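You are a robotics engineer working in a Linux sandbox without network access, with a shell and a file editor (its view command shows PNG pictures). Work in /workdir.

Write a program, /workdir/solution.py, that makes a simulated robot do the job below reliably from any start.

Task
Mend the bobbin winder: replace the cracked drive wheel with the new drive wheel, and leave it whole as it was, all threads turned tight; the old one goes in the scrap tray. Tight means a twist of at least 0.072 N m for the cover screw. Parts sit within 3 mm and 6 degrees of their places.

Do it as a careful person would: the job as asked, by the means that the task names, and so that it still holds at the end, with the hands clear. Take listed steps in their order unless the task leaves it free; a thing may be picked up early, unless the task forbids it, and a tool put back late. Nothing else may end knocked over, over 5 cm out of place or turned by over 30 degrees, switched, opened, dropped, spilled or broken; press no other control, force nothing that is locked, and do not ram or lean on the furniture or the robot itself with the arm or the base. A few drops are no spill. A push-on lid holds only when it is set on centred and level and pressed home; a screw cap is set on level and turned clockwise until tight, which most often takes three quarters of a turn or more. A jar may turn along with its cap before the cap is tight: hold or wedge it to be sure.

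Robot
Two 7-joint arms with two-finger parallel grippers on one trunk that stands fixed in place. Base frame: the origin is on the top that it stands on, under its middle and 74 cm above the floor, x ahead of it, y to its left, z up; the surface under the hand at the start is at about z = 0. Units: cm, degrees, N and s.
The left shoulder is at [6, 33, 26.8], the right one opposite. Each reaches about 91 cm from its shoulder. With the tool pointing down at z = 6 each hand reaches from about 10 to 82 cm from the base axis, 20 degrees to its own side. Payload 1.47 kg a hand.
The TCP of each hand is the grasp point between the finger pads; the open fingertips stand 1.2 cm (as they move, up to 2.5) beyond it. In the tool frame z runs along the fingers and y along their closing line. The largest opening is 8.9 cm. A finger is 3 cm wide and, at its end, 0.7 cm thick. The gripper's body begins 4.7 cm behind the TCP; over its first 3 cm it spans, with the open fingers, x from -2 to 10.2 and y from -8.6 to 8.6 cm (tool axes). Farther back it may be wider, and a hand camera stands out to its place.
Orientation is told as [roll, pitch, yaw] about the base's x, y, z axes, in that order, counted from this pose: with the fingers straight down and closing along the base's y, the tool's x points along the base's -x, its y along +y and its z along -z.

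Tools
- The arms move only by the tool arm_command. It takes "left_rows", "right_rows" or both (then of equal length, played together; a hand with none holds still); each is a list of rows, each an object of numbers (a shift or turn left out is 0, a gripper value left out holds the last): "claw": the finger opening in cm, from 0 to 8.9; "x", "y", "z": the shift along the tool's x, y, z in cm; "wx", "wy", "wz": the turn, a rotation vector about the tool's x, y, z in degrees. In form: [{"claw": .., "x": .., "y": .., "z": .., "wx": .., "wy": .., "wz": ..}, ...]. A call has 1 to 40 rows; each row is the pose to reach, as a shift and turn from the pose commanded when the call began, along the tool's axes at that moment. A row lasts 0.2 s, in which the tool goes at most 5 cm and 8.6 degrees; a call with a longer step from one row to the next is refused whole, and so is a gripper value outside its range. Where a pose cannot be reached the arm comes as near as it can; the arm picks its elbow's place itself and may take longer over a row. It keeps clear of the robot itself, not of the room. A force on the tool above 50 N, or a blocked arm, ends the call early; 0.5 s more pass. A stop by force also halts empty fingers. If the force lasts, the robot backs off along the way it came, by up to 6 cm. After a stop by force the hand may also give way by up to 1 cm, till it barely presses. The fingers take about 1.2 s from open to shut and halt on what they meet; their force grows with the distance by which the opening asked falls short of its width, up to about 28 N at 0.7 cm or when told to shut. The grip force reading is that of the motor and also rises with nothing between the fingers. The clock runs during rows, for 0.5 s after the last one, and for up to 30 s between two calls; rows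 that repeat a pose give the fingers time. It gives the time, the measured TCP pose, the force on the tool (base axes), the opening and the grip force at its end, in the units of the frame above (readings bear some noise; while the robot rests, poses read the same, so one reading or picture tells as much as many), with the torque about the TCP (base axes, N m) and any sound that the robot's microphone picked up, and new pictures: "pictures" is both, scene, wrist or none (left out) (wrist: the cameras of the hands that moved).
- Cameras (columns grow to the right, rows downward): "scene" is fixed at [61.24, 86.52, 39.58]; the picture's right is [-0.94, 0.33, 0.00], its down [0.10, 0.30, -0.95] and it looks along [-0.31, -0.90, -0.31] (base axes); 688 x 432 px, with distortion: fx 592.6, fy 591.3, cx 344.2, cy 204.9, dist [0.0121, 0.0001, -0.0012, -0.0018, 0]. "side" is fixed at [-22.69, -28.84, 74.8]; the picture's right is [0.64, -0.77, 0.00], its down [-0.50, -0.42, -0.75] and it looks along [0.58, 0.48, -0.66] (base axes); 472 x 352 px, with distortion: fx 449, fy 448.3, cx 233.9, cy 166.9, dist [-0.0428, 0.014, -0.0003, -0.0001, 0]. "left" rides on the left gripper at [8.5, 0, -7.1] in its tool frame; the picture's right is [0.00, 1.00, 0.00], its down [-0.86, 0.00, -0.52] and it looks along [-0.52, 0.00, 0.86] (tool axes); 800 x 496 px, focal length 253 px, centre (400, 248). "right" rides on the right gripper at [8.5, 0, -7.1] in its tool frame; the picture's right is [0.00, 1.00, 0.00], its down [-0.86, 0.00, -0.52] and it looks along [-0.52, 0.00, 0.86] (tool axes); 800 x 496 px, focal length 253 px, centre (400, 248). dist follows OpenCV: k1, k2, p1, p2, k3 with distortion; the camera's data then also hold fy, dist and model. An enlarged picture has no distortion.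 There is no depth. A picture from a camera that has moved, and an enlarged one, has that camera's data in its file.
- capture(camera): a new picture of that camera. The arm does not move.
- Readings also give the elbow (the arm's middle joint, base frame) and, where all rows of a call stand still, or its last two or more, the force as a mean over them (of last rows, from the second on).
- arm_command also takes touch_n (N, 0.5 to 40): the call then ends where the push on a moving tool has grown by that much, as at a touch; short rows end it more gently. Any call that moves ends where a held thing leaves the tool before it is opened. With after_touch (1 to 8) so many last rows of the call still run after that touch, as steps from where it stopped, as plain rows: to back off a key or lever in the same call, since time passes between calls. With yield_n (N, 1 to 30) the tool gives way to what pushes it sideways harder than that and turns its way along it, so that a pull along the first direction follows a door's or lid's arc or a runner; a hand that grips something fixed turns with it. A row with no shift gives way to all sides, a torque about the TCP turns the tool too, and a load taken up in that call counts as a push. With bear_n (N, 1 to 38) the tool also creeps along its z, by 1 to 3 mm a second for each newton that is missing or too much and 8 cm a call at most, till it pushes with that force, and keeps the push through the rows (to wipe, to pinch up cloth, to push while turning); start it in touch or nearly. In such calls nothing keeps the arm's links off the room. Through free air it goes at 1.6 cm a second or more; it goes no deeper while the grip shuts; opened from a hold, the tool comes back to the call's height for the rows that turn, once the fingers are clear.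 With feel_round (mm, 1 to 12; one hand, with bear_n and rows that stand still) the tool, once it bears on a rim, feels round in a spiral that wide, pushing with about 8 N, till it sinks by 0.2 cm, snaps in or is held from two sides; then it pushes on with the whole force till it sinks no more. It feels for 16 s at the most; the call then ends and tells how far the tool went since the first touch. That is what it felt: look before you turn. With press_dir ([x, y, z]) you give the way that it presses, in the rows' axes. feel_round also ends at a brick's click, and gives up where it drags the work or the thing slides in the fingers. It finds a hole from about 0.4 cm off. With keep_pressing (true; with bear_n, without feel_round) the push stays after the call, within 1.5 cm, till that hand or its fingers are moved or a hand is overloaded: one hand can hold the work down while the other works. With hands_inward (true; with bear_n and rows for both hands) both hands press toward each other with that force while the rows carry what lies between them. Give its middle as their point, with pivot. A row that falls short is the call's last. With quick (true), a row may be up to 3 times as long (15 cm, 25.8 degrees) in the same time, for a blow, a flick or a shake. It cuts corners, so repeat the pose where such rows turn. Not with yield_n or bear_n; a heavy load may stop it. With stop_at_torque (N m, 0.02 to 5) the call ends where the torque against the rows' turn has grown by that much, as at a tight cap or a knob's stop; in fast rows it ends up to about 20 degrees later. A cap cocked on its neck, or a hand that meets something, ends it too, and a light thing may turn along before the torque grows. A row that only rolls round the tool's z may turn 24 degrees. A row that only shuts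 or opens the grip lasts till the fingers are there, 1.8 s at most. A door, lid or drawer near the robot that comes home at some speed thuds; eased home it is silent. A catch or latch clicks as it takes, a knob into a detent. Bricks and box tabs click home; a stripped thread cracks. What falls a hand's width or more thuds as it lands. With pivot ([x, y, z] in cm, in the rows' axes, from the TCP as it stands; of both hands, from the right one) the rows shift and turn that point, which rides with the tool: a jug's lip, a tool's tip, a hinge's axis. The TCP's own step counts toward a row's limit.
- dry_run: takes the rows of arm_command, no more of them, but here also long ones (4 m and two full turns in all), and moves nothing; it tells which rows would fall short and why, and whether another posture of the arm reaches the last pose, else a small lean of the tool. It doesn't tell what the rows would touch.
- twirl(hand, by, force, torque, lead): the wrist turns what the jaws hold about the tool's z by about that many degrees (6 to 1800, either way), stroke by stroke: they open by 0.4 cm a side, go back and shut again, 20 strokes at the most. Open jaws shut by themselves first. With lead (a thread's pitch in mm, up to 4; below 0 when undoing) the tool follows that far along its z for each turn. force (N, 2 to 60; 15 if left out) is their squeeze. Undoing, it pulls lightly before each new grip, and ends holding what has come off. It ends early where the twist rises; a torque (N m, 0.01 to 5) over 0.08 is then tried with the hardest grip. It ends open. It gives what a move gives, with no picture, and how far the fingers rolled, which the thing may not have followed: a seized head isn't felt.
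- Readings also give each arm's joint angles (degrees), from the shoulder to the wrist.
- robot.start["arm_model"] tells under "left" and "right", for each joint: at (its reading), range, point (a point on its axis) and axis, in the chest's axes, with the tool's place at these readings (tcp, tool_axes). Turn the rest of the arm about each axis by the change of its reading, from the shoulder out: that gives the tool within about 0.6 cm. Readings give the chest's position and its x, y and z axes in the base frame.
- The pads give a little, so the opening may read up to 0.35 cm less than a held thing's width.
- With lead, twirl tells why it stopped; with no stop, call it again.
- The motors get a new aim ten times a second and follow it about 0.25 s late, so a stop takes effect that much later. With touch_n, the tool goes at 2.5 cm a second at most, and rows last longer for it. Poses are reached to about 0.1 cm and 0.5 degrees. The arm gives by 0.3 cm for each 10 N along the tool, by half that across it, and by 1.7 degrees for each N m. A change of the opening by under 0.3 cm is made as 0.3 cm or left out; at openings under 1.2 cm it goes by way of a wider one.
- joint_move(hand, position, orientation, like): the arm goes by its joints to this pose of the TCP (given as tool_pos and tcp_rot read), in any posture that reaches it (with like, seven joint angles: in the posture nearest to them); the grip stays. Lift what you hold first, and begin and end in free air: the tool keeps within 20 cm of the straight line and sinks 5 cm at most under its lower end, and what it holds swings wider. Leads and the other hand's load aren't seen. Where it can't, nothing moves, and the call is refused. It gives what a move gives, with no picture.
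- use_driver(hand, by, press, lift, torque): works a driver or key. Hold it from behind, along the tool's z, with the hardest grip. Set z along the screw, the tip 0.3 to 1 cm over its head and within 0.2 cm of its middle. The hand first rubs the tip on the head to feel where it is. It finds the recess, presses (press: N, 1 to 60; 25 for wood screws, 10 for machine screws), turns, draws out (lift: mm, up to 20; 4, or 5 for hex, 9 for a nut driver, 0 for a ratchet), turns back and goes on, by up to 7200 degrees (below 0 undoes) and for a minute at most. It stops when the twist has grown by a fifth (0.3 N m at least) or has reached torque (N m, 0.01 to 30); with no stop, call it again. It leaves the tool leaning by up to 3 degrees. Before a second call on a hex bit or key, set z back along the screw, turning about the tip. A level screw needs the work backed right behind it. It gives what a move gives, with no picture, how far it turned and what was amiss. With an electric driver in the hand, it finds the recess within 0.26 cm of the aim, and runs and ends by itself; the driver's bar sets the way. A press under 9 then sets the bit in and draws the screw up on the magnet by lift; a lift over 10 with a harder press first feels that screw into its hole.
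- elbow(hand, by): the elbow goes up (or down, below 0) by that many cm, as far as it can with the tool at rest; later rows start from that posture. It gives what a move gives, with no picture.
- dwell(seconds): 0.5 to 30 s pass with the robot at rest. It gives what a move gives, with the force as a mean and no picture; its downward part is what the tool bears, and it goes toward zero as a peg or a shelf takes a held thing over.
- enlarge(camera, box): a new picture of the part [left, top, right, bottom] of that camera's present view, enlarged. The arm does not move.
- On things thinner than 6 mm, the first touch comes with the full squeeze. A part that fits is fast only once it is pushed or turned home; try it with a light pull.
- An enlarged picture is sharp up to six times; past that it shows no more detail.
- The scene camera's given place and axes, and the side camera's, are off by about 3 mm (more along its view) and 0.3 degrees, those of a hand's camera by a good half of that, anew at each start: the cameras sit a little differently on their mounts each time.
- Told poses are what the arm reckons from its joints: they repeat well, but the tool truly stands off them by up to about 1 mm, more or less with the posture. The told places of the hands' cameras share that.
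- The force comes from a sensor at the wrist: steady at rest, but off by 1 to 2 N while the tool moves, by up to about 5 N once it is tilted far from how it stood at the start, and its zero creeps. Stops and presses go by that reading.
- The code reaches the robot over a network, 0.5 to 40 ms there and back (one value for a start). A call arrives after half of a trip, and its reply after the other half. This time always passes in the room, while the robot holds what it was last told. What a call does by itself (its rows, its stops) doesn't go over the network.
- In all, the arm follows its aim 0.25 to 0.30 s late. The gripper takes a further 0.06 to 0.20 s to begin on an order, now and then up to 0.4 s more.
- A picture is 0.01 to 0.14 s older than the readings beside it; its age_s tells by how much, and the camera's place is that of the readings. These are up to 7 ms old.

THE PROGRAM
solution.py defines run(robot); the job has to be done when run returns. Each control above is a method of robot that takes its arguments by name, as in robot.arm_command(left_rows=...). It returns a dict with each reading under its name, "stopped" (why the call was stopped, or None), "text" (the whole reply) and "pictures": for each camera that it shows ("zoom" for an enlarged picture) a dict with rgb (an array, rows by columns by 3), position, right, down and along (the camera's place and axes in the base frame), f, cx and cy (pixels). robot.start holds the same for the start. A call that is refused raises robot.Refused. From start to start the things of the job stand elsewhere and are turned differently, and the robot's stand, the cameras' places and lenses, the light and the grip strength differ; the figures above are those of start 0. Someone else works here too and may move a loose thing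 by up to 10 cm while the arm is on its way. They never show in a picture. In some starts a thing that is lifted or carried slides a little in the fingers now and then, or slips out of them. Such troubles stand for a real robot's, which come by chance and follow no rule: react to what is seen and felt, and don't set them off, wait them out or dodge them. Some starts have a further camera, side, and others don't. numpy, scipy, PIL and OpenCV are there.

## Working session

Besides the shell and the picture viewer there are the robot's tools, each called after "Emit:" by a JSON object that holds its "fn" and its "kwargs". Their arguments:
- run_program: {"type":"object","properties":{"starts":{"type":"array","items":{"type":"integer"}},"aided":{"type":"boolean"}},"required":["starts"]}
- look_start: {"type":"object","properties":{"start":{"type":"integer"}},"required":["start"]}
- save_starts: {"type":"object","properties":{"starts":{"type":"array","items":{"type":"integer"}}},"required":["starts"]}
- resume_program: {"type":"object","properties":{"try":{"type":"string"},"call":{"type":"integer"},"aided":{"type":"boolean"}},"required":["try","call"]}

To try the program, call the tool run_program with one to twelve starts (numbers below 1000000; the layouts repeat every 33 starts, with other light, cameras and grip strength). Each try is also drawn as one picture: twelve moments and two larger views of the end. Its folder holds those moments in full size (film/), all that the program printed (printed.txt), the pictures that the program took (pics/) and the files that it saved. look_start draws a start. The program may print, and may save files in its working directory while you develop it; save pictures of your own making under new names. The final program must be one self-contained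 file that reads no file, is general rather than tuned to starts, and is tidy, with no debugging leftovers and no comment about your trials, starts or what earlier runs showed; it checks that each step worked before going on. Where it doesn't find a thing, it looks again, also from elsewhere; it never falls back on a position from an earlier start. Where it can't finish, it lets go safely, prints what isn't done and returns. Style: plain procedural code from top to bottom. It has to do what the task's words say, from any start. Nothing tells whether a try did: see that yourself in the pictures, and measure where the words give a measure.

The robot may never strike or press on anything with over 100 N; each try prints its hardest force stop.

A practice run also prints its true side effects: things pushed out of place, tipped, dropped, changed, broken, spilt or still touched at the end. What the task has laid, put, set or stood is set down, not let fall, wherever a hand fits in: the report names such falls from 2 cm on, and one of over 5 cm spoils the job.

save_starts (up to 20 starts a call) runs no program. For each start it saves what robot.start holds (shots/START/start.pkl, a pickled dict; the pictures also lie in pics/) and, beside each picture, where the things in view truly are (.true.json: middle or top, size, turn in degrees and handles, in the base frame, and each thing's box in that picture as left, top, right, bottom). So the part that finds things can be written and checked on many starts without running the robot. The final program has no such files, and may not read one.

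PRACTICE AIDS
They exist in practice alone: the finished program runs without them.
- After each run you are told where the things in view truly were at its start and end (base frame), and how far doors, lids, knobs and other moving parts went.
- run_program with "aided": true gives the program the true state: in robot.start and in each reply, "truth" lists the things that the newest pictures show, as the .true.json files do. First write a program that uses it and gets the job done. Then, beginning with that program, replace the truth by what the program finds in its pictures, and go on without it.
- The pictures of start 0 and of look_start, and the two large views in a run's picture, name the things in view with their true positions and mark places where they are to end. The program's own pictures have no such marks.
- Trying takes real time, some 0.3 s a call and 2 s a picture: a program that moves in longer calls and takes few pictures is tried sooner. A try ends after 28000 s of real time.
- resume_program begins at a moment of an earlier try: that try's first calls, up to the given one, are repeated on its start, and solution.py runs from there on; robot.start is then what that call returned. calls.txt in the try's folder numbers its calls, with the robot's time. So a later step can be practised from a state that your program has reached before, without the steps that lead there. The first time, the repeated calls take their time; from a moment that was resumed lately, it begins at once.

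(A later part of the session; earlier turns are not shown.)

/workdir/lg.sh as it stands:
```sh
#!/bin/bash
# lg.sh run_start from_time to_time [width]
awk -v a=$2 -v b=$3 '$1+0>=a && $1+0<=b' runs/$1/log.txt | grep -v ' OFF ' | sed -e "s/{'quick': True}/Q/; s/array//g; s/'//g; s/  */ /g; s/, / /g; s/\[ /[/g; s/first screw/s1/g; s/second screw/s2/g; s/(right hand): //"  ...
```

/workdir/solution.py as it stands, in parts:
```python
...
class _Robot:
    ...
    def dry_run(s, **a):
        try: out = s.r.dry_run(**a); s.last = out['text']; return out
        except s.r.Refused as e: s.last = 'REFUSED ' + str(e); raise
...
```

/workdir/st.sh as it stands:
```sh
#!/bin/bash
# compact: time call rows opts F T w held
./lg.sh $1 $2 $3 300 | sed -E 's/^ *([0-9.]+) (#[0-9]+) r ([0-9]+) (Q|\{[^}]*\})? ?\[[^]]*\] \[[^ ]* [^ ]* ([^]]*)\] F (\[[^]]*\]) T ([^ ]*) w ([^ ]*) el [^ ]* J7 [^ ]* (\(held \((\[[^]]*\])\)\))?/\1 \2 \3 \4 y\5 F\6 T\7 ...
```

```bash
cd /workdir && ./st.sh 032_start2 94 111 170; echo; ./st.sh 032_start13 262 282 170; echo; ./st.sh 032_start10 303 420 150 | grep -v ' fit '
```

```text
94.5 #87 7 Q y-138.0 F[-0.2 0.5 0.1] T0.0 w5.07 
 94.5 #88 fit 013_stand [0. 0. 0.] {stand: 0.98 driver: 0.97 all: 0.98} (stand ([0.2  0.02 -0.01 0.  0.  2.84] (driver ([0.  0.01 -0.02 -1.07 0.05 0. ]))
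 94.5 #88 measured stand True [49.15 -31.69 -0.01] -45.2 [8.78 8.8] []
95.5 #90 1 Q y-138.1 F[-0.1 0.3 0.3] T0.0 w5.07 
96.2 #91 1  y-138.1 F[0.1 0.1 -0.3] T0.0 w5.07 
99.0 #92 11 {t5} y-138.0 F[0.2 0.2 0.2] T-0.01 w5.07 
100.4 #93 1  y-138.0 F[0.0 0.0 0.1] T0.0 w2.6 
102.9 #94 10 {t9} y-138.0 F[0.2 0.1 -0.5] T-0.01 w2.6 [49.17 -31.66 5.18] 
105.3 #97 13 Q y-124.5 F[-0.2 -0.1 0.5] T0.01 w0.0 [26.93 -13.38 9.99]  9 the held thing left the tool; the commanded pose is now the measured one [heard: thud]
 105.3 #97 MISHAP <run_path>.Mishap: the driver slipped out of the fingers
 105.3 #99 truth [(in winder [14.2 -17.8 5.5] -50.0 0) (ive wheel [24.3 -4.3 1.1] -121.0 0) (eel cover [12.2 -15.6 6.9] -50.0 0) (bobbin [31.0 -15.2 0.6] -77.0 0) (ver sc
106.7 #100 1  y-124.5 F[0.4 0.1 0.0] T0.0 w2.99 
109.3 #101 2 {t10} y-124.5 F[0.2 0.1 0.3] T0.0 w2.99 
110.7 #105 3 Q y179.7 F[0.4 0.4 0.0] T0.01 w4.99 
 110.7 #106 fit 014_driver [0. 0. 0.] {driver: 0.13 all: 0.13} (driver ([-0.03 -0.12 0. ]
 110.7 #106 fit 014_driver [0.5 0. 0. ] {driver: 0.08 all: 0.08} (driver ([0.05 -0.06 -0. ]
 110.7 #106 fit 014_driver [-0.5 0. 0. ] {driver: 0.1 all: 0.1} (driver ([-0.23 0.  0. ]
 110.7 #106 fit 014_driver [0. 0.5 0. ] {driver: 0.07 all: 0.07} (driver ([-0.13 0.26 0. ]
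 110.7 #106 fit 014_driver [0. -0.5 0. ] {driver: 0.11 all: 0.11} (driver ([0.12 -0.29 0. ]
 110.7 #106 measured driver False [26.9 -13.26 0. ] 0.0 [8.78 8.8] [(rewdriver [32.1 -13.1 1.2] 55.0 90)]
 110.7 #107 Traceback (most recent call last):
 110.7 #107 END [0 13 26 46 92]

263.2 #167 8 Q y-82.5 F[-0.3 -0.5 -0.2] T0.01 w8.0 
 263.2 #168 fit 025_winder [0. 0. 0.] {winder: 0.86 body: 1.0 old wheel: 0.0 cover: 0.95 s1: 0.76 s2: 0.83 all: 0.88} (winder ([-0.03 0.01 -0.  0.  0.  -0.06] (cover ([0.
 263.2 #168 measured winder True [21.73 -12.87 -0.01] -82.7 [9.31 9.27] [(in winder [22.1 -15.9 5.5] -83.0 0) (ive wheel [-0.2 -18.2 1.1] -47.0 0) (eel cover [21.8 -12.9 
264.3 #170 1 Q y-82.7 F[-0.5 0.3 -0.2] T0.0 w8.0 
265.1 #171 1  y-82.6 F[0.3 -0.5 -0.2] T0.02 w8.0 
267.1 #172 7 {t5} y-82.6 F[0.1 -0.1 -0.1] T0.01 w8.0 
269.0 #173 1  y-82.6 F[-0.1 -0.3 0.0] T0.01 w5.8 
272.3 #174 14 {t9} y-82.6 F[0.1 -0.5 -0.6] T0.0 w5.8 [21.74 -12.92 12.19] 
274.9 #177 11 Q y-112.5 F[0.0 0.0 0.1] T0.01 w0.75 [35.87 3.74 13.27]  7 the held thing left the tool; the commanded pose is now the measured one [heard: thud]
 274.9 #177 MISHAP <run_path>.Mishap: the cover slipped out of the fingers
 274.9 #179 truth [(in winder [22.1 -15.9 5.5] -83.0 0) (ive wheel [-0.2 -18.2 1.1] -47.0 0) (eel cover [34.2 -1.0 2.1] -86.0 167) (bobbin [27.9 4.1 0.6] -63.0 0) (ver sc
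276.6 #180 1  y-112.5 F[0.0 0.0 -0.1] T0.01 w3.68 
279.1 #181 2 {t10} y-112.5 F[0.1 0.0 -0.2] T0.0 w3.68 
281.0 #185 6 Q y0.2 F[-0.5 -0.7 -0.2] T-0.01 w8.03 
 281.0 #186 fit 026_cover [0. 0. 0.] {cover: 0.17 s1: 0.05 s2: 0.24 all: 0.16} (cover ([-0.08 0.06 0.  -0.  -0.  -0.26]
 281.0 #186 fit 026_cover [0.5 0. 0. ] {cover: 0.15 s1: 0.05 s2: 0.28 all: 0.16} (cover ([0.42 -0.04 0.  -0.  0.  1.01]
 281.0 #186 fit 026_cover [-0.5 0. 0. ] {cover: 0.15 s1: 0.0 s2: 0.23 all: 0.13} (cover ([-0.32 0.04 -0.  -0.  -0.  0.37] (s2 ([-0.01 -0.  -0.07]))
 281.0 #186 fit 026_cover [0. 0.5 0. ] {cover: 0.09 s1: 0.12 s2: 0.19 all: 0.12} (cover ([0.13 0.22 -0.  -0.  -0.  -2.59]
 281.0 #186 fit 026_cover [0. -0.5 0. ] {cover: 0.14 s1: 0.01 s2: 0.08 all: 0.09} (cover ([-0.12 -0.1  -0.  0.  -0.  1.34]
 281.0 #186 measured cover False [35.91 3.74 0. ] 0.0 [3.3 3.3] [(eel cover [34.2 -1.0 2.1] -86.0 167) (ver screw [37.4 2.4 0.4] -96.0 78) (ver screw [35.6 -9.8 0.3] 117.
 281.0 #187 search cover 027_wide 0.49 [33.92 -1.24 0. ] 96
 281.0 #188 fit 028_cover [0. 0. 0.] {cover: 0.4 s1: 0.1 s2: 0.15 all: 0.27} (cover ([0.12 -0.05 0.  -0.  0.  -1.56]
 281.0 #188 fit 028_cover [0.5 0. 0. ] {cover: 0.4 s1: 0.1 s2: 0.08 all: 0.25} (cover ([0.38 -0.03 0.  -0.  0.  -1.45] (s2 ([-0.01 -0.  0.21]))
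 281.0 #188 fit 028_cover [-0.5 0. 0. ] {cover: 0.31 s1: 0.05 s2: 0.27 all: 0.24} (cover ([-0.34 -0.09 -0.  -0.  0.  -1.34] (s1 ([0.  0.  -0.04])) (s2 ([-0.  -0.01 0.06])
 281.0 #188 fit 028_cover [0. 0.5 0. ] {cover: 0.43 s1: 0.18 s2: 0.18 all: 0.3} (cover ([0.09 0.28 0.  -0.  0.  -1.55] (s2 ([-0.  -0.  0.02]))
 281.0 #188 fit 028_cover [0. -0.5 0. ] {cover: 0.25 s1: 0.01 s2: 0.14 all: 0.17} (cover ([-0.01 -0.21 0.  -0.  -0.  1.25] (s2 ([-0.01 0.  0.11]))
 281.0 #188 measured cover False [33.92 -1.24 0. ] 96.0 [3.3 3.3] [(eel cover [34.2 -1.0 2.1] -86.0 167) (ver screw [37.4 2.4 0.4] -96.0 78) (ver screw [35.6 -9.8 0.3] 11

303.4 #213 1  y-120.2 F[0.0 -0.2 0.0] T0.0 w3.39 
305.1 #214 2  y-120.1 F[-0.1 0.1 0.0] T0.0 w3.39 
 305.1 #215 STEP new wheel seat ()
308.4 #218 12 Q y179.9 F[0.0 0.4 0.0] T0.0 w3.39 
 308.4 #219 measured new wheel True [42.06 -38.14 0.02] 0.0 [3.3 3.3] [(ive wheel [42.1 -38.2 1.1] -156.0 0) (eel cover [29.2 -46.4 1.5] 160.0 0) (ive
309.3 #221 1 Q y179.8 F[0.0 0.3 0.0] T0.0 w3.39 
310.0 #222 1  y179.9 F[-0.1 -0.1 -0.2] T0.0 w3.39 
311.5 #223 4 {t5} y179.9 F[-0.2 -0.1 -0.2] T0.01 w3.39 
312.8 #224 1  y179.9 F[-0.2 -0.2 -0.2] T0.01 w0.0 
 312.8 #224 MISHAP <run_path>.Mishap: the fingers did not close on the new wheel
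 312.8 #226 truth [(in winder [17.1 -19.7 5.5] -49.0 0) (ive wheel [36.2 -37.3 1.1] -147.0 0) (eel cover [29.2 -46.4 1.5] 160.0 0) (bobbin [35.1 -16.5
314.2 #227 1  y179.9 F[0.0 0.0 -0.2] T0.01 w3.0 
316.7 #228 2 {t10} y179.9 F[-0.2 -0.1 -0.2] T0.0 w3.0 
318.0 #232 1 Q y160.1 F[-0.2 0.1 -0.2] T0.0 w3.39 
 318.0 #233 measured new wheel False [42.06 -38.14 0.02] 0.0 [3.3 3.3] [(ive wheel [36.2 -37.3 1.1] -147.0 0) (eel cover [29.2 -46.4 1.5] 160.0 0) (iv
 318.0 #234 search new wheel 030_wide 0.51 [36.26 -37.34 0. ] 0
 318.0 #235 measured new wheel True [36.17 -37.25 0.02] 0.0 [3.3 3.3] [(ive wheel [36.2 -37.3 1.1] -147.0 0) (eel cover [29.2 -46.4 1.5] 160.0 0) (ive
319.5 #239 2 Q y-180.0 F[-0.2 -0.1 -0.2] T0.0 w3.39 
 319.5 #240 measured new wheel True [36.21 -37.24 0.02] 0.0 [3.3 3.3] [(ive wheel [36.2 -37.3 1.1] -147.0 0) (eel cover [29.2 -46.4 1.5] 160.0 0) (ive
320.3 #242 1 Q y179.9 F[-0.2 0.0 0.2] T0.01 w3.39 
321.0 #243 1  y179.9 F[-0.1 0.0 0.1] T0.0 w3.39 
322.4 #244 4 {t5} y179.9 F[-0.2 0.1 0.1] T0.0 w3.39 
323.7 #245 1  y179.9 F[0.1 -0.1 -0.1] T0.0 w1.77 
325.2 #246 5 {t9} y179.9 F[-0.4 -0.1 -0.3] T0.01 w1.77 [36.24 -37.27 2.23] 
326.7 #250 11 Q y-156.7 F[0.4 -0.3 0.0] T0.0 w0.0 [35.28 -31.7  4.9 ]  4 the held thing left the tool; the commanded pose is now the measured one 
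 326.7 #250 MISHAP <run_path>.Mishap: the new wheel slipped out of the fingers
 326.7 #252 truth [(in winder [17.1 -19.7 5.5] -49.0 0) (ive wheel [36.2 -37.2 1.1] -161.0 0) (eel cover [29.2 -46.4 1.5] 160.0 0) (bobbin [35.1 -16.5
328.1 #253 1  y-156.6 F[-0.2 -0.1 -0.2] T0.0 w3.0 
330.6 #254 2 {t10} y-156.5 F[-0.1 -0.1 -0.1] T0.0 w3.0 
331.8 #259 3 Q y159.8 F[0.1 -0.1 -0.6] T0.01 w3.39 
 331.8 #260 measured new wheel False [35.28 -31.73 0. ] 0.0 [3.3 3.3] [(ive wheel [36.2 -37.2 1.1] -161.0 0) (eel cover [29.2 -46.4 1.5] 160.0 0) (ive
 331.8 #261 search new wheel 034_wide 0.62 [36.28 -37.13 0. ] 0
 331.8 #262 measured new wheel True [36.26 -37.16 0.01] 0.0 [3.3 3.3] [(ive wheel [36.2 -37.2 1.1] -161.0 0) (eel cover [29.2 -46.4 1.5] 160.0 0) (ive
333.4 #267 2 Q y140.2 F[0.0 -0.1 -0.2] T0.0 w3.39 
 333.4 #268 measured new wheel True [36.21 -37.16 0.03] 0.0 [3.3 3.3] [(ive wheel [36.2 -37.2 1.1] -161.0 0) (eel cover [29.2 -46.4 1.5] 160.0 0) (ive
334.2 #270 1 Q y140.2 F[-0.2 0.1 -0.3] T0.0 w3.39 
335.1 #271 1  y140.1 F[-0.2 0.0 0.1] T0.0 w3.39 
336.4 #272 4 {t5} y139.7 F[-0.1 0.0 0.1] T0.01 w3.39 
337.8 #273 1  y139.7 F[-0.2 0.2 0.2] T0.01 w1.77 
339.3 #274 5 {t9} y139.7 F[-0.3 -0.1 -0.5] T0.0 w1.77 [36.22 -37.18 2.16] 
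342.8 #279 13 Q y-48.1 F[-0.2 0.2 -0.3] T0.0 w1.71 [16.71 -19.26 15.04] 
 343.8 #280 elbow [-2.0 -57.59 41.6]
 343.8 #281 measured winder True [15.11 -17.46 0. ] -48.4 [3.3 3.3] [(in winder [17.1 -19.7 5.5] -49.0 0) (ive wheel [16.7 -19.3 16.0] 11.0 0) (eel co
344.6 #283 1 Q y-48.2 F[0.0 -0.4 -0.5] T0.01 w1.71 [15.15 -17.47 13.53] 
 345.6 #284 elbow [-4.4 -55.31 43.5]
346.5 #286 1  y-48.6 F[-0.6 -0.3 -0.5] T0.0 w1.71 [15.07 -17.48 11.99] 
351.0 #287 33 {t4} y-48.5 F[-0.2 -0.1 -0.5] T0.0 w1.71 [15.13 -17.44 8.51]  20 TOUCH 
357.8 #288 4 {bear_n: 9 feel_round: 3} y-50.3 F[-0.5 -0.6 1.1] T0.0 w1.71 [15.13 -17.48 5.9 ]  4 it sank and bears again or is held from two sides; th
358.9 #289 1  y-50.3 F[-0.2 -0.3 -0.1] T0.01 w3.45 
359.9 #290 2  y-50.3 F[-0.3 0.0 -0.3] T0.0 w3.45 
 359.9 #291 STEP cover seat ()
363.6 #294 14 Q y160.3 F[0.0 -0.2 0.2] T0.0 w7.95 
 363.6 #295 measured cover True [29.16 -46.41 0.01] 160.4 [3.37 3.5] [(eel cover [29.2 -46.4 1.5] 160.0 0) (ver screw [33.2 -47.9 2.5] -44.0 0) (ver s
364.5 #297 1 Q y160.2 F[-0.4 -0.1 -0.1] T0.01 w7.95 
365.2 #298 1  y160.7 F[-0.2 0.2 -0.2] T0.01 w7.95 
367.1 #299 7 {t5} y160.7 F[-0.1 0.2 0.2] T0.01 w7.95 
369.0 #300 1  y160.7 F[0.0 0.2 0.4] T0.01 w5.79 
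370.5 #301 5 {t9} y160.8 F[-0.5 0.0 -0.7] T0.0 w5.79 [29.16 -46.42 2.19] 
373.3 #304 13 Q y-109.9 F[0.0 -0.2 0.0] T0.01 w1.11 [30.97 -30.53 12.5 ]  8 the held thing left the tool; the commanded pose is now the measured one [
 373.3 #304 MISHAP <run_path>.Mishap: the cover slipped out of the fingers
 373.3 #306 truth [(in winder [17.1 -19.7 5.5] -49.0 0) (ive wheel [15.1 -17.5 6.9] 9.0 0) (eel cover [31.7 -34.8 1.5] -150.0 0) (bobbin [35.1 -16.5 0
374.6 #307 1  y-109.9 F[-0.1 -0.1 -0.1] T0.0 w4.11 
377.2 #308 2 {t10} y-109.9 F[0.0 -0.1 -0.3] T0.01 w4.11 
378.6 #311 4 Q y-179.9 F[-0.5 -0.3 0.0] T0.0 w8.04 
 378.6 #312 measured cover False [30.95 -30.48 0. ] 0.0 [3.3 3.3] [(eel cover [31.7 -34.8 1.5] -150.0 0) (ver screw [35.5 -32.6 2.5] 19.0 0) (ver scre
 378.6 #313 search cover 042_wide 0.93 [31.61 -34.79 0. ] 32
 378.6 #314 measured cover True [31.68 -34.76 -0. ] 30.4 [3.24 3.27] [(eel cover [31.7 -34.8 1.5] -150.0 0) (ver screw [35.5 -32.6 2.5] 19.0 0) (ver s
381.8 #318 8 Q y29.9 F[-0.2 0.1 -0.1] T0.01 w8.04 
 381.8 #319 measured cover True [31.7 -34.78 0.01] 30.4 [3.06 3.43] [(eel cover [31.7 -34.8 1.5] -150.0 0) (ver screw [35.5 -32.6 2.5] 19.0 0) (ver sc
382.7 #321 1 Q y30.3 F[-0.3 0.2 -0.1] T0.01 w8.04 
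383.4 #322 1  y30.2 F[0.0 0.0 0.1] T0.01 w8.04 
385.4 #323 7 {t5} y30.3 F[-0.1 0.1 0.0] T0.0 w8.04 
387.2 #324 1  y30.3 F[0.0 0.3 0.3] T0.01 w5.79 
388.8 #325 5 {t9} y30.3 F[-0.4 0.1 -0.9] T0.0 w5.79 [31.73 -34.82 2.2 ] 
393.9 #329 20 Q y-48.3 F[-0.1 -0.1 -0.6] T0.0 w5.79 [21.02 -24.19 14.97] 
 395.2 #330 elbow [-13.39 -49.71 42.1]
 395.2 #331 measured winder True [15.09 -17.47 0. ] -48.3 [3.3 3.3] [(in winder [17.1 -19.7 5.5] -49.0 0) (ive wheel [15.1 -17.5 6.9] 9.0 0) (eel cove
396.5 #333 2 Q y-48.4 F[-0.3 0.0 -0.7] T0.0 w5.79 [15.03 -17.5  13.49] 
 397.3 #334 elbow [-9.71 -52.3 43.11]
398.2 #336 1  y-48.4 F[-0.2 0.0 -0.7] T0.0 w5.79 [15.06 -17.52 12.04] 
404.1 #337 27 {t4} y-48.5 F[0.0 0.0 -0.4] T0.0 w5.79 [15.09 -17.5  6.78] 
 404.1 #340 POSTS [0.04 0.21 -0.33] [-0.05 -0.01 -0.32] [1.66 1.8 ] [0 0]
405.1 #341 1  y-47.2 F[-0.2 -0.1 -0.8] T0.0 w5.79 [15.07 -17.34 6.66] 
 405.1 #344 POSTS [0.01 -0.02 -0.29] [0.06 -0.1 -0.21] [1.75 1.86] [0 0]
406.1 #345 1  y-47.3 F[-0.1 -0.1 -0.6] T0.0 w5.79 [15.15 -17.39 6.52] 
 406.1 #348 POSTS [-0.1 0.04 -0.09] [-0.05 -0.04 -0.09] [1.79 1.83] [0 0]
407.0 #349 1  y-47.2 F[-0.2 0.0 -0.6] T0.01 w5.79 [15.01 -17.46 6.62] 
 407.0 #352 POSTS [-0.04 0.15 -0.17] [0.1 0.01 -0.17] [1.78 1.77] [0 0]
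408.0 #353 1  y-47.2 F[-0.3 -0.2 -0.8] T0.0 w5.79 [15.06 -17.34 6.61] 
 408.0 #356 POSTS [-0. -0.01 -0.17] [0.07 -0.09 -0.17] [1.76 1.76] [0 0]
409.0 #357 1  y-47.3 F[-0.1 -0.2 -0.7] T0.0 w5.79 [15.13 -17.41 6.7 ] 
 409.0 #360 POSTS [-0.06 0.04 -0.29] [0.01 -0.05 -0.23] [1.66 1.78] [0 0]
410.8 #361 5 {t3} y-47.3 F[-0.1 -0.2 -0.6] T0.0 w5.79 [15.07 -17.43 6.23] 
 410.8 #364 POSTS [-0.02 0.07 0.22] [0.05 -0.03 0.23] [1.79 1.77] [0 0]
412.1 #365 3 {t12} y-47.3 F[-0.3 0.0 -3.1] T0.03 w5.79 [15.07 -17.43 6.01] 
413.3 #366 3 {t7} y-47.2 F[-0.4 -0.7 -3.6] T0.01 w5.79 [15.07 -17.43 6.01] 
 413.3 #366 MISHAP <run_path>.Mishap: the cover does not go down to its seat
 413.3 #368 truth [(in winder [17.1 -19.8 5.5] -49.0 0) (ive wheel [15.1 -17.5 6.9] 9.0 0) (eel cover [15.1 -17.4 7.4] 133.0 0) (bobbin [35.1 -16.5 0.
414.4 #369 2 {t10} y-47.4 F[-0.8 -5.2 -1.5] T-0.18 w5.79 [15.06 -17.53 6.12]  1 TOUCH 
418.9 #373 16 Q y-179.8 F[-0.2 0.1 -0.5] T0.01 w5.79 [30.22 -46.48 2.17] 
```

View /workdir/runs/032_start13/film.png

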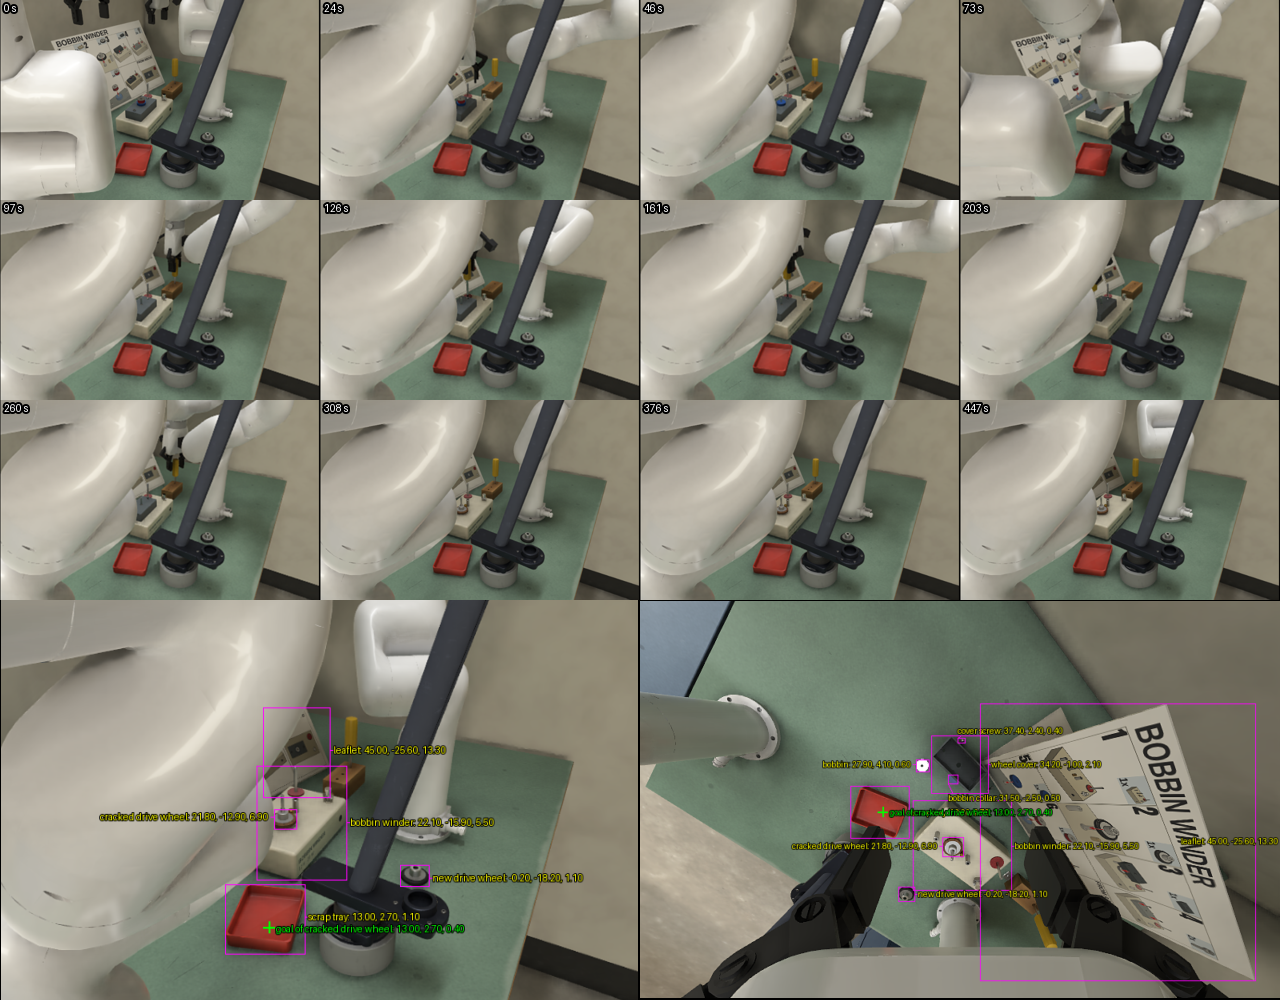

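```bash
cd /workdir
grep -E '^ *(412.1|413.3|414.4) ' runs/032_start10/log.txt | cut -c1-420; ./st.sh 032_start10 418 680 125 | grep -v ' fit ' | grep -vE 'F\[[^ ]* [^ ]* -?0\.[0-9]\] T[^ ]* w(5.79|8|7)'
```

```text
 412.1 #365     r 3 {'touch_n': 12} [15.05, -17.42, 9.77] [0.0, 0.0, -47.3] F [-0.3, 0.0, -3.1] T 0.03 w 5.79 el 45 J7 -89 ('held', array([ 15.07, -17.43,   6.01]))  
 413.3 #366     r 3 {'touch_n': 7} [15.05, -17.42, 9.77] [0.0, 0.0, -47.2] F [-0.4, -0.7, -3.6] T 0.01 w 5.79 el 45 J7 -89 ('held', array([ 15.07, -17.43,   6.01]))  
 413.3 #366 MISHAP <run_path>.Mishap: the cover does not go down to its seat
 413.3 #368    truth [('in winder', [17.1, -19.8, 5.5], -49.0, 0), ('ive wheel', [15.1, -17.5, 6.9], 9.0, 0), ('eel cover', [15.1, -17.4, 7.4], 133.0, 0), ('bobbin', [35.1, -16.5, 0.6], -88.0, 0), ('ver screw', [18.0, -20.8, 8.5], -59.0, 0), ('ver screw', [12.2, -14.2, 8.5], -120.0, 0), ('in collar', [32.4, -21.8, 0.5], 38.0, 0), ('ive wheel', [24.4, -6.0, 1.5], -96.0, 0), ('crap tray', [24.1, -5.8, 1.1], -30.0, 0), 
 414.4 #369     r 2 {'touch_n': 10} [15.05, -17.51, 9.88] [-0.1, 0.0, -47.4] F [-0.8, -5.2, -1.5] T -0.18 w 5.79 el 45 J7 -89 ('held', array([ 15.06, -17.53,   6.12])) stopped in row 1 (right hand): TOUCH 
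 425.4 #382 measured cover True [30.18 -46.4 0.02] -179.7 [3.08 3.24] [(eel cover [30.1 -46.4 1.5] 0.0 0) (ver screw [25.7 -4
 438.7 #393 elbow [-16.2 -45.09 42.51]
 438.7 #394 measured winder True [15.05 -17.63 0. ] -48.2 [3.3 3.3] [(in winder [17.1 -19.9 5.5] -48.0 0) (ive wheel [15.1 -1
 440.7 #397 elbow [-12.11 -50.61 42.5]
 448.7 #403 POSTS [0.13 0.04 -0.32] [0.18 -0.06 -0.35] [1.67 1.74] [0 0]
 449.6 #407 POSTS [-0. 0.05 -0.17] [0.04 -0.04 -0.2 ] [1.65 1.73] [0 0]
 451.2 #411 POSTS [-0.02 -0.03 0.07] [0.01 -0.1 0.11] [1.67 1.71] [0 0]
 456.3 #416 STEP driver tighten (s1,)
459.6 #419 12 Q y179.6 F[-0.4 0.0 0.1] T0.01 w5.04 
 461.0 #420 elbow [14.21 -38.31 54.91]
 461.0 #421 measured stand True [54.84 -30.62 0.02] -40.3 [9.25 9.25] []
461.9 #423 1 Q y179.7 F[-0.2 -0.1 0.2] T0.0 w5.04 
462.7 #424 1  y179.7 F[-0.4 0.0 0.0] T0.01 w5.04 
465.5 #425 11 {t5} y179.7 F[0.0 -0.1 0.2] T0.01 w5.04 
466.8 #426 1  y179.7 F[0.0 -0.1 0.2] T0.0 w2.4 
469.3 #427 10 {t9} y179.7 F[-0.1 -0.1 -0.5] T0.0 w2.4 [54.86 -30.62 5.23] 
472.6 #430 12 Q y-139.9 F[-0.2 0.0 -0.8] T0.0 w2.4 [17.95 -20.95 12.71] 
 473.6 #431 elbow [-21.59 -26.41 35.81]
 473.6 #432 measured winder True [15.05 -17.64 0. ] -48.2 [9.29 9.31] [(in winder [17.0 -19.9 5.5] -48.0 0) (ive wheel [15.1 
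 474.8 #433 elbow [-21.7 -28.2 36.69]
475.6 #436 1 Q y-139.9 F[0.0 0.0 -0.5] T0.0 w2.4 [18.03 -21.05 10.47] 
 476.4 #437 elbow [-21.99 -28.11 35.67]
 476.4 #439 unreachable [(r 10)] [18.04 -20.96 21.77] 10 (row 10: joint 1 7 at its end (1 is at the shoulder); short by 0.2 c
477.8 #441 4 Q y-94.8 F[-0.8 -0.2 6.5] T0.01 w2.4 [17.98 -20.92 9.02] 
479.9 #442 8 {sat: 0.25} y85.5 F[-0.6 0.5 7.9] T0.01 w2.4 [18.01 -21.  9. ] 
484.5 #443 20 Q y-4.8 F[-0.4 -0.1 4.4] T0.0 w2.4 [17.99 -20.94 8.96] 
487.4 #444 12 {sat: 0.25} y85.1 F[-0.5 -0.2 5.3] T0.01 w2.4 [17.93 -20.97 8.89] 
491.9 #445 20 Q y-4.8 F[-1.5 -0.7 10.9] T0.01 w2.4 [17.99 -20.93 9.16] 
494.9 #446 12 {sat: 0.25} y85.4 F[-1.1 -0.1 12.0] T0.01 w2.4 [17.97 -21.  9.09] 
499.4 #447 20 Q y-4.5 F[-2.3 -1.2 15.5] T0.02 w2.4 [18.02 -20.92 9.28] 
502.3 #448 12 {sat: 0.25} y85.8 F[-1.4 0.2 15.3] T0.01 w2.4 [17.97 -20.99 9.23] 
504.1 #449 6  y85.2 F[-0.2 0.1 -0.7] T0.01 w2.4 [17.94 -21.01 9.5 ] 
505.8 #450 6 {t6} y85.2 F[-0.2 0.0 -0.5] T0.0 w2.4 [17.95 -21.04 12.5 ] 
 505.8 #451 MISHAP <run_path>.Mishap: the screwdriver does not drive the s1
 505.8 #453 truth [(in winder [17.0 -19.9 5.5] -48.0 0) (ive wheel [15.1 -17.7 6.9] 10.0 0) (eel cover [15.2 -17.7 7.0] -48.0
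508.6 #454 2 {t10} y85.2 F[-0.4 -0.1 -0.6] T0.0 w2.4 [17.99 -20.98 17.15] 
511.6 #458 12 Q y-120.0 F[-0.1 -0.1 -0.3] T0.01 w2.4 [17.97 -20.95 12.7 ] 
 512.7 #459 elbow [-21.49 -27.81 36.81]
 512.7 #460 measured winder True [15.06 -17.64 0.01] -48.3 [9.13 9.34] [(in winder [17.0 -19.9 5.5] -48.0 0) (ive wheel [15.1
 513.7 #461 elbow [-21.49 -27.71 36.82]
514.6 #464 1 Q y-120.2 F[-0.2 0.3 -0.7] T0.01 w2.4 [18.02 -20.93 10.37] 
 515.4 #465 elbow [-22.0 -28.19 35.81]
 515.4 #467 unreachable [(r 10)] [18.06 -20.9 22.06] 30 (row 9: joint 1 7 at its end (1 is at the shoulder); short by 0.1 cm 
 515.4 #468 unreachable [(r 9)] [18.06 -20.91 22.06] 15 (row 9: joint 1 7 at its end (1 is at the shoulder); short by 0.1 cm 
516.8 #470 4 Q y-75.0 F[-2.1 -1.1 9.4] T0.0 w2.4 [17.99 -20.94 8.88] 
518.5 #471 6 {sat: 0.25} y150.4 F[-0.7 -0.5 6.3] T0.01 w2.4 [18.03 -20.97 8.73] 
522.2 #472 16 Q y-29.8 F[-0.7 -0.1 7.4] T-0.01 w2.4 [17.98 -20.95 8.73] 
524.4 #473 8 {sat: 0.25} y150.4 F[-1.3 -0.7 7.7] T0.01 w2.4 [18.06 -20.98 8.68] 
528.1 #474 16 Q y-29.8 F[-0.8 0.7 6.6] T0.0 w2.4 [17.93 -20.92 8.69] 
530.2 #475 8 {sat: 0.25} y150.4 F[-1.1 -0.1 8.3] T0.01 w2.4 [18.03 -20.97 8.65] 
534.0 #476 16 Q y-29.8 F[-0.9 1.0 7.1] T-0.01 w2.4 [18.02 -20.91 8.65] 
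536.1 #477 8 {sat: 0.25} y150.3 F[-1.2 -0.4 5.7] T0.01 w2.4 [18.03 -21.  8.6 ] 
539.8 #478 16 Q y-29.6 F[-1.6 -0.1 13.9] T0.0 w2.4 [18.01 -20.91 8.95] 
542.1 #479 8 {sat: 0.25} y150.4 F[-2.1 -1.0 15.8] T0.01 w2.4 [18.05 -21.02 8.89] 
545.8 #480 16 Q y-29.9 F[-1.2 0.2 12.3] T0.0 w2.4 [17.97 -20.9  8.89] 
547.9 #481 8 {sat: 0.25} y165.5 F[-1.4 -1.0 13.2] T-0.01 w2.4 [18.03 -21.01 8.84] 
548.7 #482 1 Q y153.3 F[-1.0 0.1 13.7] T0.01 w2.4 [18.02 -21.02 8.84] 
549.4 #483 1 Q y150.4 F[-1.4 -0.2 13.0] T0.0 w2.4 [18.03 -21.02 8.84] 
551.1 #484 6  y149.9 F[-0.2 -0.1 -0.7] T0.0 w2.4 [18.02 -21.06 9.24] 
552.9 #485 6 {t6} y149.9 F[-0.1 0.2 -0.8] T0.0 w2.4 [18.03 -21.08 12.25] 
 552.9 #486 MISHAP <run_path>.Mishap: the screwdriver does not drive the s1
 552.9 #488 truth [(in winder [17.0 -19.9 5.5] -48.0 0) (ive wheel [15.1 -17.7 6.9] 10.0 0) (eel cover [15.2 -17.7 7.0] -48.0
555.5 #489 2 {t10} y149.9 F[-0.2 0.1 -0.7] T0.0 w2.4 [18.  -20.98 16.98] 
557.5 #494 7 Q y-160.0 F[-0.5 0.0 -0.8] T0.0 w2.4 [18.02 -20.99 12.29] 
 558.6 #495 elbow [-21.8 -28.41 36.4]
 558.6 #496 measured winder True [15.04 -17.65 0.01] -48.2 [8.83 9.32] [(in winder [17.0 -19.9 5.5] -48.0 0) (ive wheel [15.1
 559.7 #497 elbow [-21.8 -28.31 36.3]
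560.5 #500 1 Q y-160.1 F[-0.3 0.0 -0.3] T0.01 w2.4 [18.  -20.99 10.04] 
 561.4 #501 elbow [-22.2 -28.2 34.99]
562.7 #504 4 Q y-114.6 F[-0.8 0.0 7.3] T0.02 w2.4 [18.03 -20.92 8.56] 
563.5 #505 1 Q y-126.9 F[-1.0 -0.5 7.5] T0.01 w2.4 [18.01 -20.89 8.55] 
564.2 #506 1 Q y-138.6 F[-1.4 -0.7 7.9] T0.01 w2.4 [18.04 -20.9  8.54] 
564.9 #507 1 Q y-150.7 F[-1.3 -0.5 8.0] T0.02 w2.4 [18.04 -20.89 8.54] 
565.7 #508 1 Q y-162.5 F[-0.9 -0.5 8.4] T0.02 w2.4 [18.06 -20.91 8.53] 
566.4 #509 1 Q y-174.9 F[-1.1 -0.3 8.4] T0.01 w2.4 [18.06 -20.92 8.53] 
567.1 #510 1 Q y173.3 F[0.2 -1.2 8.3] T-0.01 w2.4 [18.05 -20.94 8.54] 
567.9 #511 1 Q y161.4 F[-0.4 -0.5 8.7] T0.01 w2.4 [18.06 -20.95 8.53] 
568.6 #512 1 Q y149.3 F[-0.2 -1.2 8.1] T0.0 w2.4 [18.03 -20.97 8.53] 
569.4 #513 1 Q y137.1 F[-0.1 -1.1 8.1] T0.01 w2.4 [18.03 -20.97 8.53] 
570.1 #514 1 Q y125.3 F[-0.8 -0.8 8.6] T0.0 w2.4 [18.03 -20.99 8.53] 
570.8 #515 1 Q y113.1 F[-0.4 -2.2 8.6] T0.01 w2.4 [18.02 -20.99 8.52] 
571.5 #516 1 Q y101.5 F[-1.4 -1.2 9.2] T0.02 w2.4 [18.01 -20.99 8.51] 
572.3 #517 1 Q y89.5 F[-1.7 -1.8 9.1] T0.04 w2.4 [17.98 -21.  8.51] 
573.0 #518 1 Q y77.8 F[-1.1 -0.8 8.8] T0.12 w2.4 [17.99 -20.99 8.51] 
573.7 #519 1 Q y73.5 F[-1.3 -2.0 8.9] T0.13 w2.4 [17.98 -20.99 8.51] 
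574.5 #520 1 Q y69.7 F[-1.2 -0.9 8.6] T0.18 w2.4 [17.97 -20.99 8.51] 
575.2 #521 1 Q y72.1 F[-1.6 -1.6 8.9] T-0.02 w2.4 [18.  -20.96 8.5 ] 
576.9 #522 6  y71.9 F[-0.2 -0.1 -0.8] T0.0 w2.4 [17.99 -20.94 9.19] 
578.7 #523 6 {t6} y71.9 F[-0.1 -0.1 -0.4] T0.0 w2.4 [18.01 -20.95 12.14] 
 578.7 #524 STEP driver tighten (s2,)
581.9 #527 13 Q y-99.8 F[-0.2 0.0 -0.7] T0.0 w2.4 [12.06 -14.36 12.83] 
 582.9 #528 elbow [-22.79 -27.3 31.49]
 582.9 #529 measured winder True [15.1 -17.67 0.01] -48.2 [8.82 9.3] [(in winder [17.0 -19.9 5.5] -48.0 0) (ive wheel [15.1 -
 584.0 #530 elbow [-22.8 -27.21 31.51]
584.8 #533 1 Q y-100.0 F[-0.1 -0.1 -0.5] T0.0 w2.4 [12.17 -14.45 10.47] 
 585.7 #534 elbow [-23.1 -27.4 29.79]
 585.7 #536 unreachable [(r 10)] [12.22 -14.31 22.49] 50 (row 8: joint 1 7 at its end (1 is at the shoulder); short by 0.1 cm
 585.7 #537 unreachable [(r 9)] [12.23 -14.32 22.49] 35 (row 8: joint 1 7 at its end (1 is at the shoulder); short by 0.1 cm 
587.0 #539 4 Q y-54.7 F[-0.1 -0.6 8.1] T0.01 w2.4 [12.15 -14.36 9.01] 
588.8 #540 6 {sat: 0.25} y170.4 F[0.3 -1.2 9.2] T0.01 w2.4 [12.2  -14.34 8.96] 
592.5 #541 16 Q y-10.0 F[-0.4 -0.4 7.1] T0.0 w2.4 [12.16 -14.36 8.97] 
594.6 #542 8 {sat: 0.25} y170.2 F[0.2 -1.2 5.4] T0.0 w2.4 [12.25 -14.37 8.92] 
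598.4 #543 16 Q y-10.0 F[-1.8 -0.3 7.3] T0.0 w2.4 [12.13 -14.34 8.92] 
600.5 #544 8 {sat: 0.25} y170.4 F[-0.3 -0.5 6.0] T0.01 w2.4 [12.24 -14.4  8.87] 
604.2 #545 16 Q y-9.5 F[-1.2 -0.7 14.8] T-0.01 w2.4 [12.11 -14.31 9.23] 
606.4 #546 8 {sat: 0.25} y170.7 F[0.4 -1.0 15.6] T0.01 w2.4 [12.25 -14.41 9.17] 
610.1 #547 16 Q y-9.8 F[-0.8 -0.5 12.3] T0.01 w2.4 [12.23 -14.32 9.11] 
612.2 #548 8 {sat: 0.25} y170.3 F[-1.0 -1.4 13.8] T0.01 w2.4 [12.19 -14.41 9.07] 
614.0 #549 6  y169.9 F[-0.3 -0.2 -0.8] T-0.01 w2.4 [12.19 -14.46 9.5 ] 
615.7 #550 6 {t6} y169.9 F[-0.4 -0.1 -0.7] T-0.01 w2.4 [12.26 -14.51 12.53] 
 615.7 #551 MISHAP <run_path>.Mishap: the screwdriver does not drive the s2
 615.7 #553 truth [(in winder [17.0 -19.9 5.5] -48.0 0) (ive wheel [15.1 -17.7 6.9] 10.0 0) (eel cover [15.2 -17.7 7.0] -48.0
618.3 #554 2 {t10} y169.9 F[-0.4 -0.1 -0.8] T0.0 w2.4 [12.25 -14.43 17.29] 
620.1 #558 6 Q y-119.8 F[-0.3 0.0 -0.6] T0.0 w2.4 [12.12 -14.37 12.7 ] 
 621.1 #559 elbow [-22.91 -27.7 31.59]
 621.1 #560 measured winder True [15.07 -17.62 0.01] -48.5 [8.82 9.18] [(in winder [17.0 -19.9 5.5] -48.0 0) (ive wheel [15.1
 622.2 #561 elbow [-22.9 -27.59 31.6]
623.1 #564 1 Q y-120.0 F[-0.2 -0.2 -0.7] T0.0 w2.4 [12.12 -14.19 10.38] 
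 623.9 #565 elbow [-23.1 -27.4 29.51]
 623.9 #567 unreachable [(r 10)] [12.24 -14.21 22.61] 30 (row 9: joint 1 7 at its end (1 is at the shoulder); short by 0.1 cm
 623.9 #568 unreachable [(r 9)] [12.27 -14.24 22.61] 15 (row 9: joint 1 7 at its end (1 is at the shoulder); short by 0.1 cm 
625.3 #570 4 Q y-74.8 F[-1.0 -0.9 8.1] T0.01 w2.4 [12.1  -14.33 8.93] 
627.0 #571 6 {sat: 0.25} y150.2 F[1.0 -1.2 6.9] T0.0 w2.4 [12.24 -14.32 8.79] 
630.7 #572 16 Q y-29.8 F[-0.9 -1.1 7.0] T0.0 w2.4 [12.11 -14.33 8.78] 
632.9 #573 8 {sat: 0.25} y150.4 F[1.3 -1.6 8.5] T-0.01 w2.4 [12.26 -14.41 8.77] 
636.6 #574 16 Q y-30.0 F[-0.4 -0.7 7.4] T-0.01 w2.4 [12.1  -14.32 8.73] 
638.7 #575 8 {sat: 0.25} y150.4 F[0.1 -1.4 6.1] T0.01 w2.4 [12.25 -14.39 8.71] 
642.5 #576 16 Q y-29.9 F[-0.9 -0.4 7.5] T0.01 w2.4 [12.14 -14.29 8.69] 
644.6 #577 8 {sat: 0.25} y150.2 F[0.2 -1.4 6.6] T0.01 w2.4 [12.22 -14.44 8.65] 
648.4 #578 16 Q y-29.8 F[-1.6 0.4 8.1] T-0.01 w2.4 [12.11 -14.3  8.65] 
650.6 #579 8 {sat: 0.25} y150.2 F[-0.9 -0.6 6.2] T0.0 w2.4 [12.22 -14.43 8.61] 
654.4 #580 16 Q y-29.9 F[-1.9 0.9 6.5] T0.0 w2.4 [12.1 -14.3 8.6] 
656.5 #581 8 {sat: 0.25} y150.5 F[0.8 -1.2 6.1] T0.01 w2.4 [12.22 -14.44 8.55] 
660.2 #582 16 Q y-29.9 F[-0.6 0.6 6.7] T-0.01 w2.4 [12.12 -14.3  8.55] 
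662.1 #583 6 {sat: 0.25} y-149.8 F[-0.6 -0.1 8.9] T0.01 w2.4 [12.23 -14.36 8.51] 
662.8 #584 1 Q y-161.7 F[1.3 0.6 5.2] T0.0 w2.4 [12.23 -14.38 8.51] 
663.8 #585 1 Q y-173.7 F[0.8 -0.9 5.9] T0.0 w2.4 [12.22 -14.39 8.51] 
664.5 #586 1 Q y174.4 F[-0.5 -0.5 5.7] T-0.01 w2.4 [12.21 -14.42 8.51] 
665.2 #587 1 Q y162.4 F[-0.7 -0.8 5.9] T0.0 w2.4 [12.21 -14.45 8.5 ] 
666.0 #588 1 Q y150.2 F[-0.6 -0.7 6.3] T0.01 w2.4 [12.18 -14.44 8.53] 
669.7 #589 16 Q y-29.8 F[-1.1 0.8 5.6] T0.0 w2.4 [12.12 -14.28 8.51] 
670.4 #590 1 Q y-42.0 F[-0.2 0.4 5.3] T0.0 w2.4 [12.14 -14.29 8.49] 
671.2 #591 1 Q y-53.7 F[-0.2 -0.1 5.2] T0.0 w2.4 [12.16 -14.26 8.52] 
672.0 #592 1 Q y-65.6 F[-0.1 0.3 5.8] T0.0 w2.4 [12.16 -14.28 8.52] 
672.7 #593 1 Q y-77.7 F[-0.4 0.7 5.8] T0.0 w2.4 [12.18 -14.28 8.51] 
673.4 #594 1 Q y-89.9 F[-0.6 0.7 6.1] T0.0 w2.4 [12.2  -14.3  8.51] 
674.2 #595 1 Q y-102.0 F[-0.7 -0.5 6.4] T-0.01 w2.4 [12.21 -14.3  8.51] 
674.9 #596 1 Q y-113.6 F[0.4 -1.1 6.7] T0.0 w2.4 [12.18 -14.34 8.48] 
675.6 #597 1 Q y-126.1 F[0.4 -0.9 6.1] T0.0 w2.4 [12.2  -14.33 8.47] 
676.4 #598 1 Q y-137.8 F[0.2 -0.7 5.4] T0.0 w2.4 [12.21 -14.37 8.48] 
677.1 #599 1 Q y-149.6 F[-0.4 -0.6 5.6] T0.03 w2.4 [12.23 -14.37 8.49] 
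678.0 #600 1 Q y-161.8 F[0.4 -0.6 5.9] T0.11 w2.4 [12.21 -14.38 8.49] 
678.8 #601 1 Q y-165.7 F[0.0 -1.7 6.0] T0.13 w2.4 [12.2  -14.39 8.49] 
679.5 #602 1 Q y-169.3 F[0.3 -1.1 5.8] T0.14 w2.4 [12.23 -14.39 8.49] 
```

```bash
cd /workdir; sed -n '360,372p' runs/032_start10/calls.txt | cut -c1-300; grep -E '^ *(45[1-6])\.' runs/032_start10/log.txt | grep -v ' fit ' | cut -c1-220; for r in 5 ; do awk '/STEP cover seat/{f=1} /STEP driver tighten/{f=0} f' runs/032_start$r/log.txt | grep -v ' fit ' | tail -9 | cut -c1-220; done
```

```text
360 409.2 s enlarge
361 410.8 s arm_command
362 410.8 s enlarge
363 410.9 s enlarge
364 411.0 s enlarge
365 412.1 s arm_command
366 413.3 s arm_command
367 413.3 s capture
368 413.3 s capture
369 414.4 s arm_command
370 414.6 s dry_run
371 414.9 s dry_run
372 415.2 s dry_run
 451.2 #408     r 4 {'touch_n': 3} [15.21, -17.74, 9.48] [-0.2, 0.4, -48.2] F [0.1, -0.2, -0.5] T 0.0 w 5.79 el 30 J7 -29 ('held', array([ 15.18, -17.67,   6.35]))  
 451.2 #411   POSTS [-0.02 -0.03  0.07] [ 0.01 -0.1   0.11] [1.67 1.71] [0, 0]
 452.7 #412     r 4 {'touch_n': 12} [15.2, -17.73, 8.81] [-0.2, 0.4, -48.2] F [-0.1, -0.1, -0.4] T 0.01 w 5.79 el 30 J7 -30 ('held', array([ 15.17, -17.66,   5.68]))  
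 454.0 #413     r 3 {'touch_n': 7} [15.2, -17.72, 8.67] [-0.1, 0.0, -48.3] F [-0.3, -0.2, 0.4] T 0.02 w 5.79 el 30 J7 -29 ('held', array([ 15.19, -17.67,   5.54])) stopped in row 3 (right hand): TOUCH 
 455.4 #414     r 1  [15.21, -17.72, 8.66] [-0.3, 0.5, -48.3] F [-0.1, -0.1, -0.2] T 0.01 w 8.04 el 30 J7 -30   
 456.3 #415     r 2  [15.14, -17.69, 15.11] [-0.2, 0.5, -48.3] F [0.0, -0.1, 0.0] T 0.01 w 8.04 el 31 J7 -27   
 456.3 #416 STEP driver tighten ('first screw',)
 401.5 #316   POSTS [ 0.12  0.04 -0.14] [-0.05  0.06 -0.16] [1.95 2.  ] [0, 0]
 402.6 #317     r 1  [26.71, -13.41, 9.68] [0.0, 0.2, 156.9] F [0.4, -0.1, -0.1] T 0.0 w 5.8 el 56 J7 59 ('held', array([ 26.73, -13.55,   6.6 ]))  
 402.6 #320   POSTS [ 0.09 -0.05 -0.13] [-0.07 -0.04 -0.15] [1.95 2.03] [0, 0]
 404.1 #321     r 3 {'touch_n': 3} [26.71, -13.42, 9.45] [0.0, 0.2, 156.9] F [0.2, 0.0, 0.0] T 0.0 w 5.8 el 56 J7 59 ('held', array([ 26.73, -13.56,   6.37]))  
 404.1 #324   POSTS [ 0.1  -0.05  0.11] [-0.07 -0.05  0.09] [1.92 1.97] [0, 0]
 406.0 #325     r 4 {'touch_n': 12} [26.78, -13.41, 8.74] [0.0, 0.2, 156.9] F [0.1, 0.0, 0.0] T -0.01 w 5.8 el 56 J7 59 ('held', array([ 26.8 , -13.55,   5.66]))  
 407.4 #326     r 3 {'touch_n': 7} [26.82, -13.39, 8.63] [-0.2, 0.0, 156.9] F [0.3, 0.0, 0.6] T 0.01 w 5.8 el 56 J7 58 ('held', array([ 26.84, -13.51,   5.55])) stopped in row 3 (right hand): TOUCH 
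 408.8 #327     r 1  [26.8, -13.5, 8.66] [-0.2, 0.0, 156.9] F [0.3, 0.2, 0.3] T 0.0 w 8.05 el 56 J7 58   
 409.9 #328     r 2  [26.71, -13.43, 15.02] [-0.2, 0.4, 156.9] F [0.1, -0.1, 0.3] T -0.02 w 8.05 el 54 J7 58   
```

```bash
cd /workdir && cat > exp6.py <<'EOF'
def run(robot):
    print(robot.start['right_joint angles'], robot.start['right_elbow'], robot.start['text'][:200])
    print(robot.dry_run(right_rows=[dict(z=0.0), dict(z=0.3)])['text'])
    r = robot.arm_command(right_rows=[dict(z=0.0)] * 3, pictures='both'); print(r['right_tool_pos'], r['right_ft_force'], r['stopped'], [l for l in r['text'].split('\n') if not l.startswith(('left', 'right_', 'chest'))])
    r = robot.elbow(hand='right', by=-6); print(r['right_tool_pos'], r['right_ft_force'], r['right_joint angles'], r['right_elbow'])
    r = robot.arm_command(right_rows=[dict(z=0.2)] * 3, touch_n=6); print(r['right_tool_pos'], r['right_ft_force'], r['stopped'])
EOF
cp exp6.py solution.py
```

```text
(no output)
```

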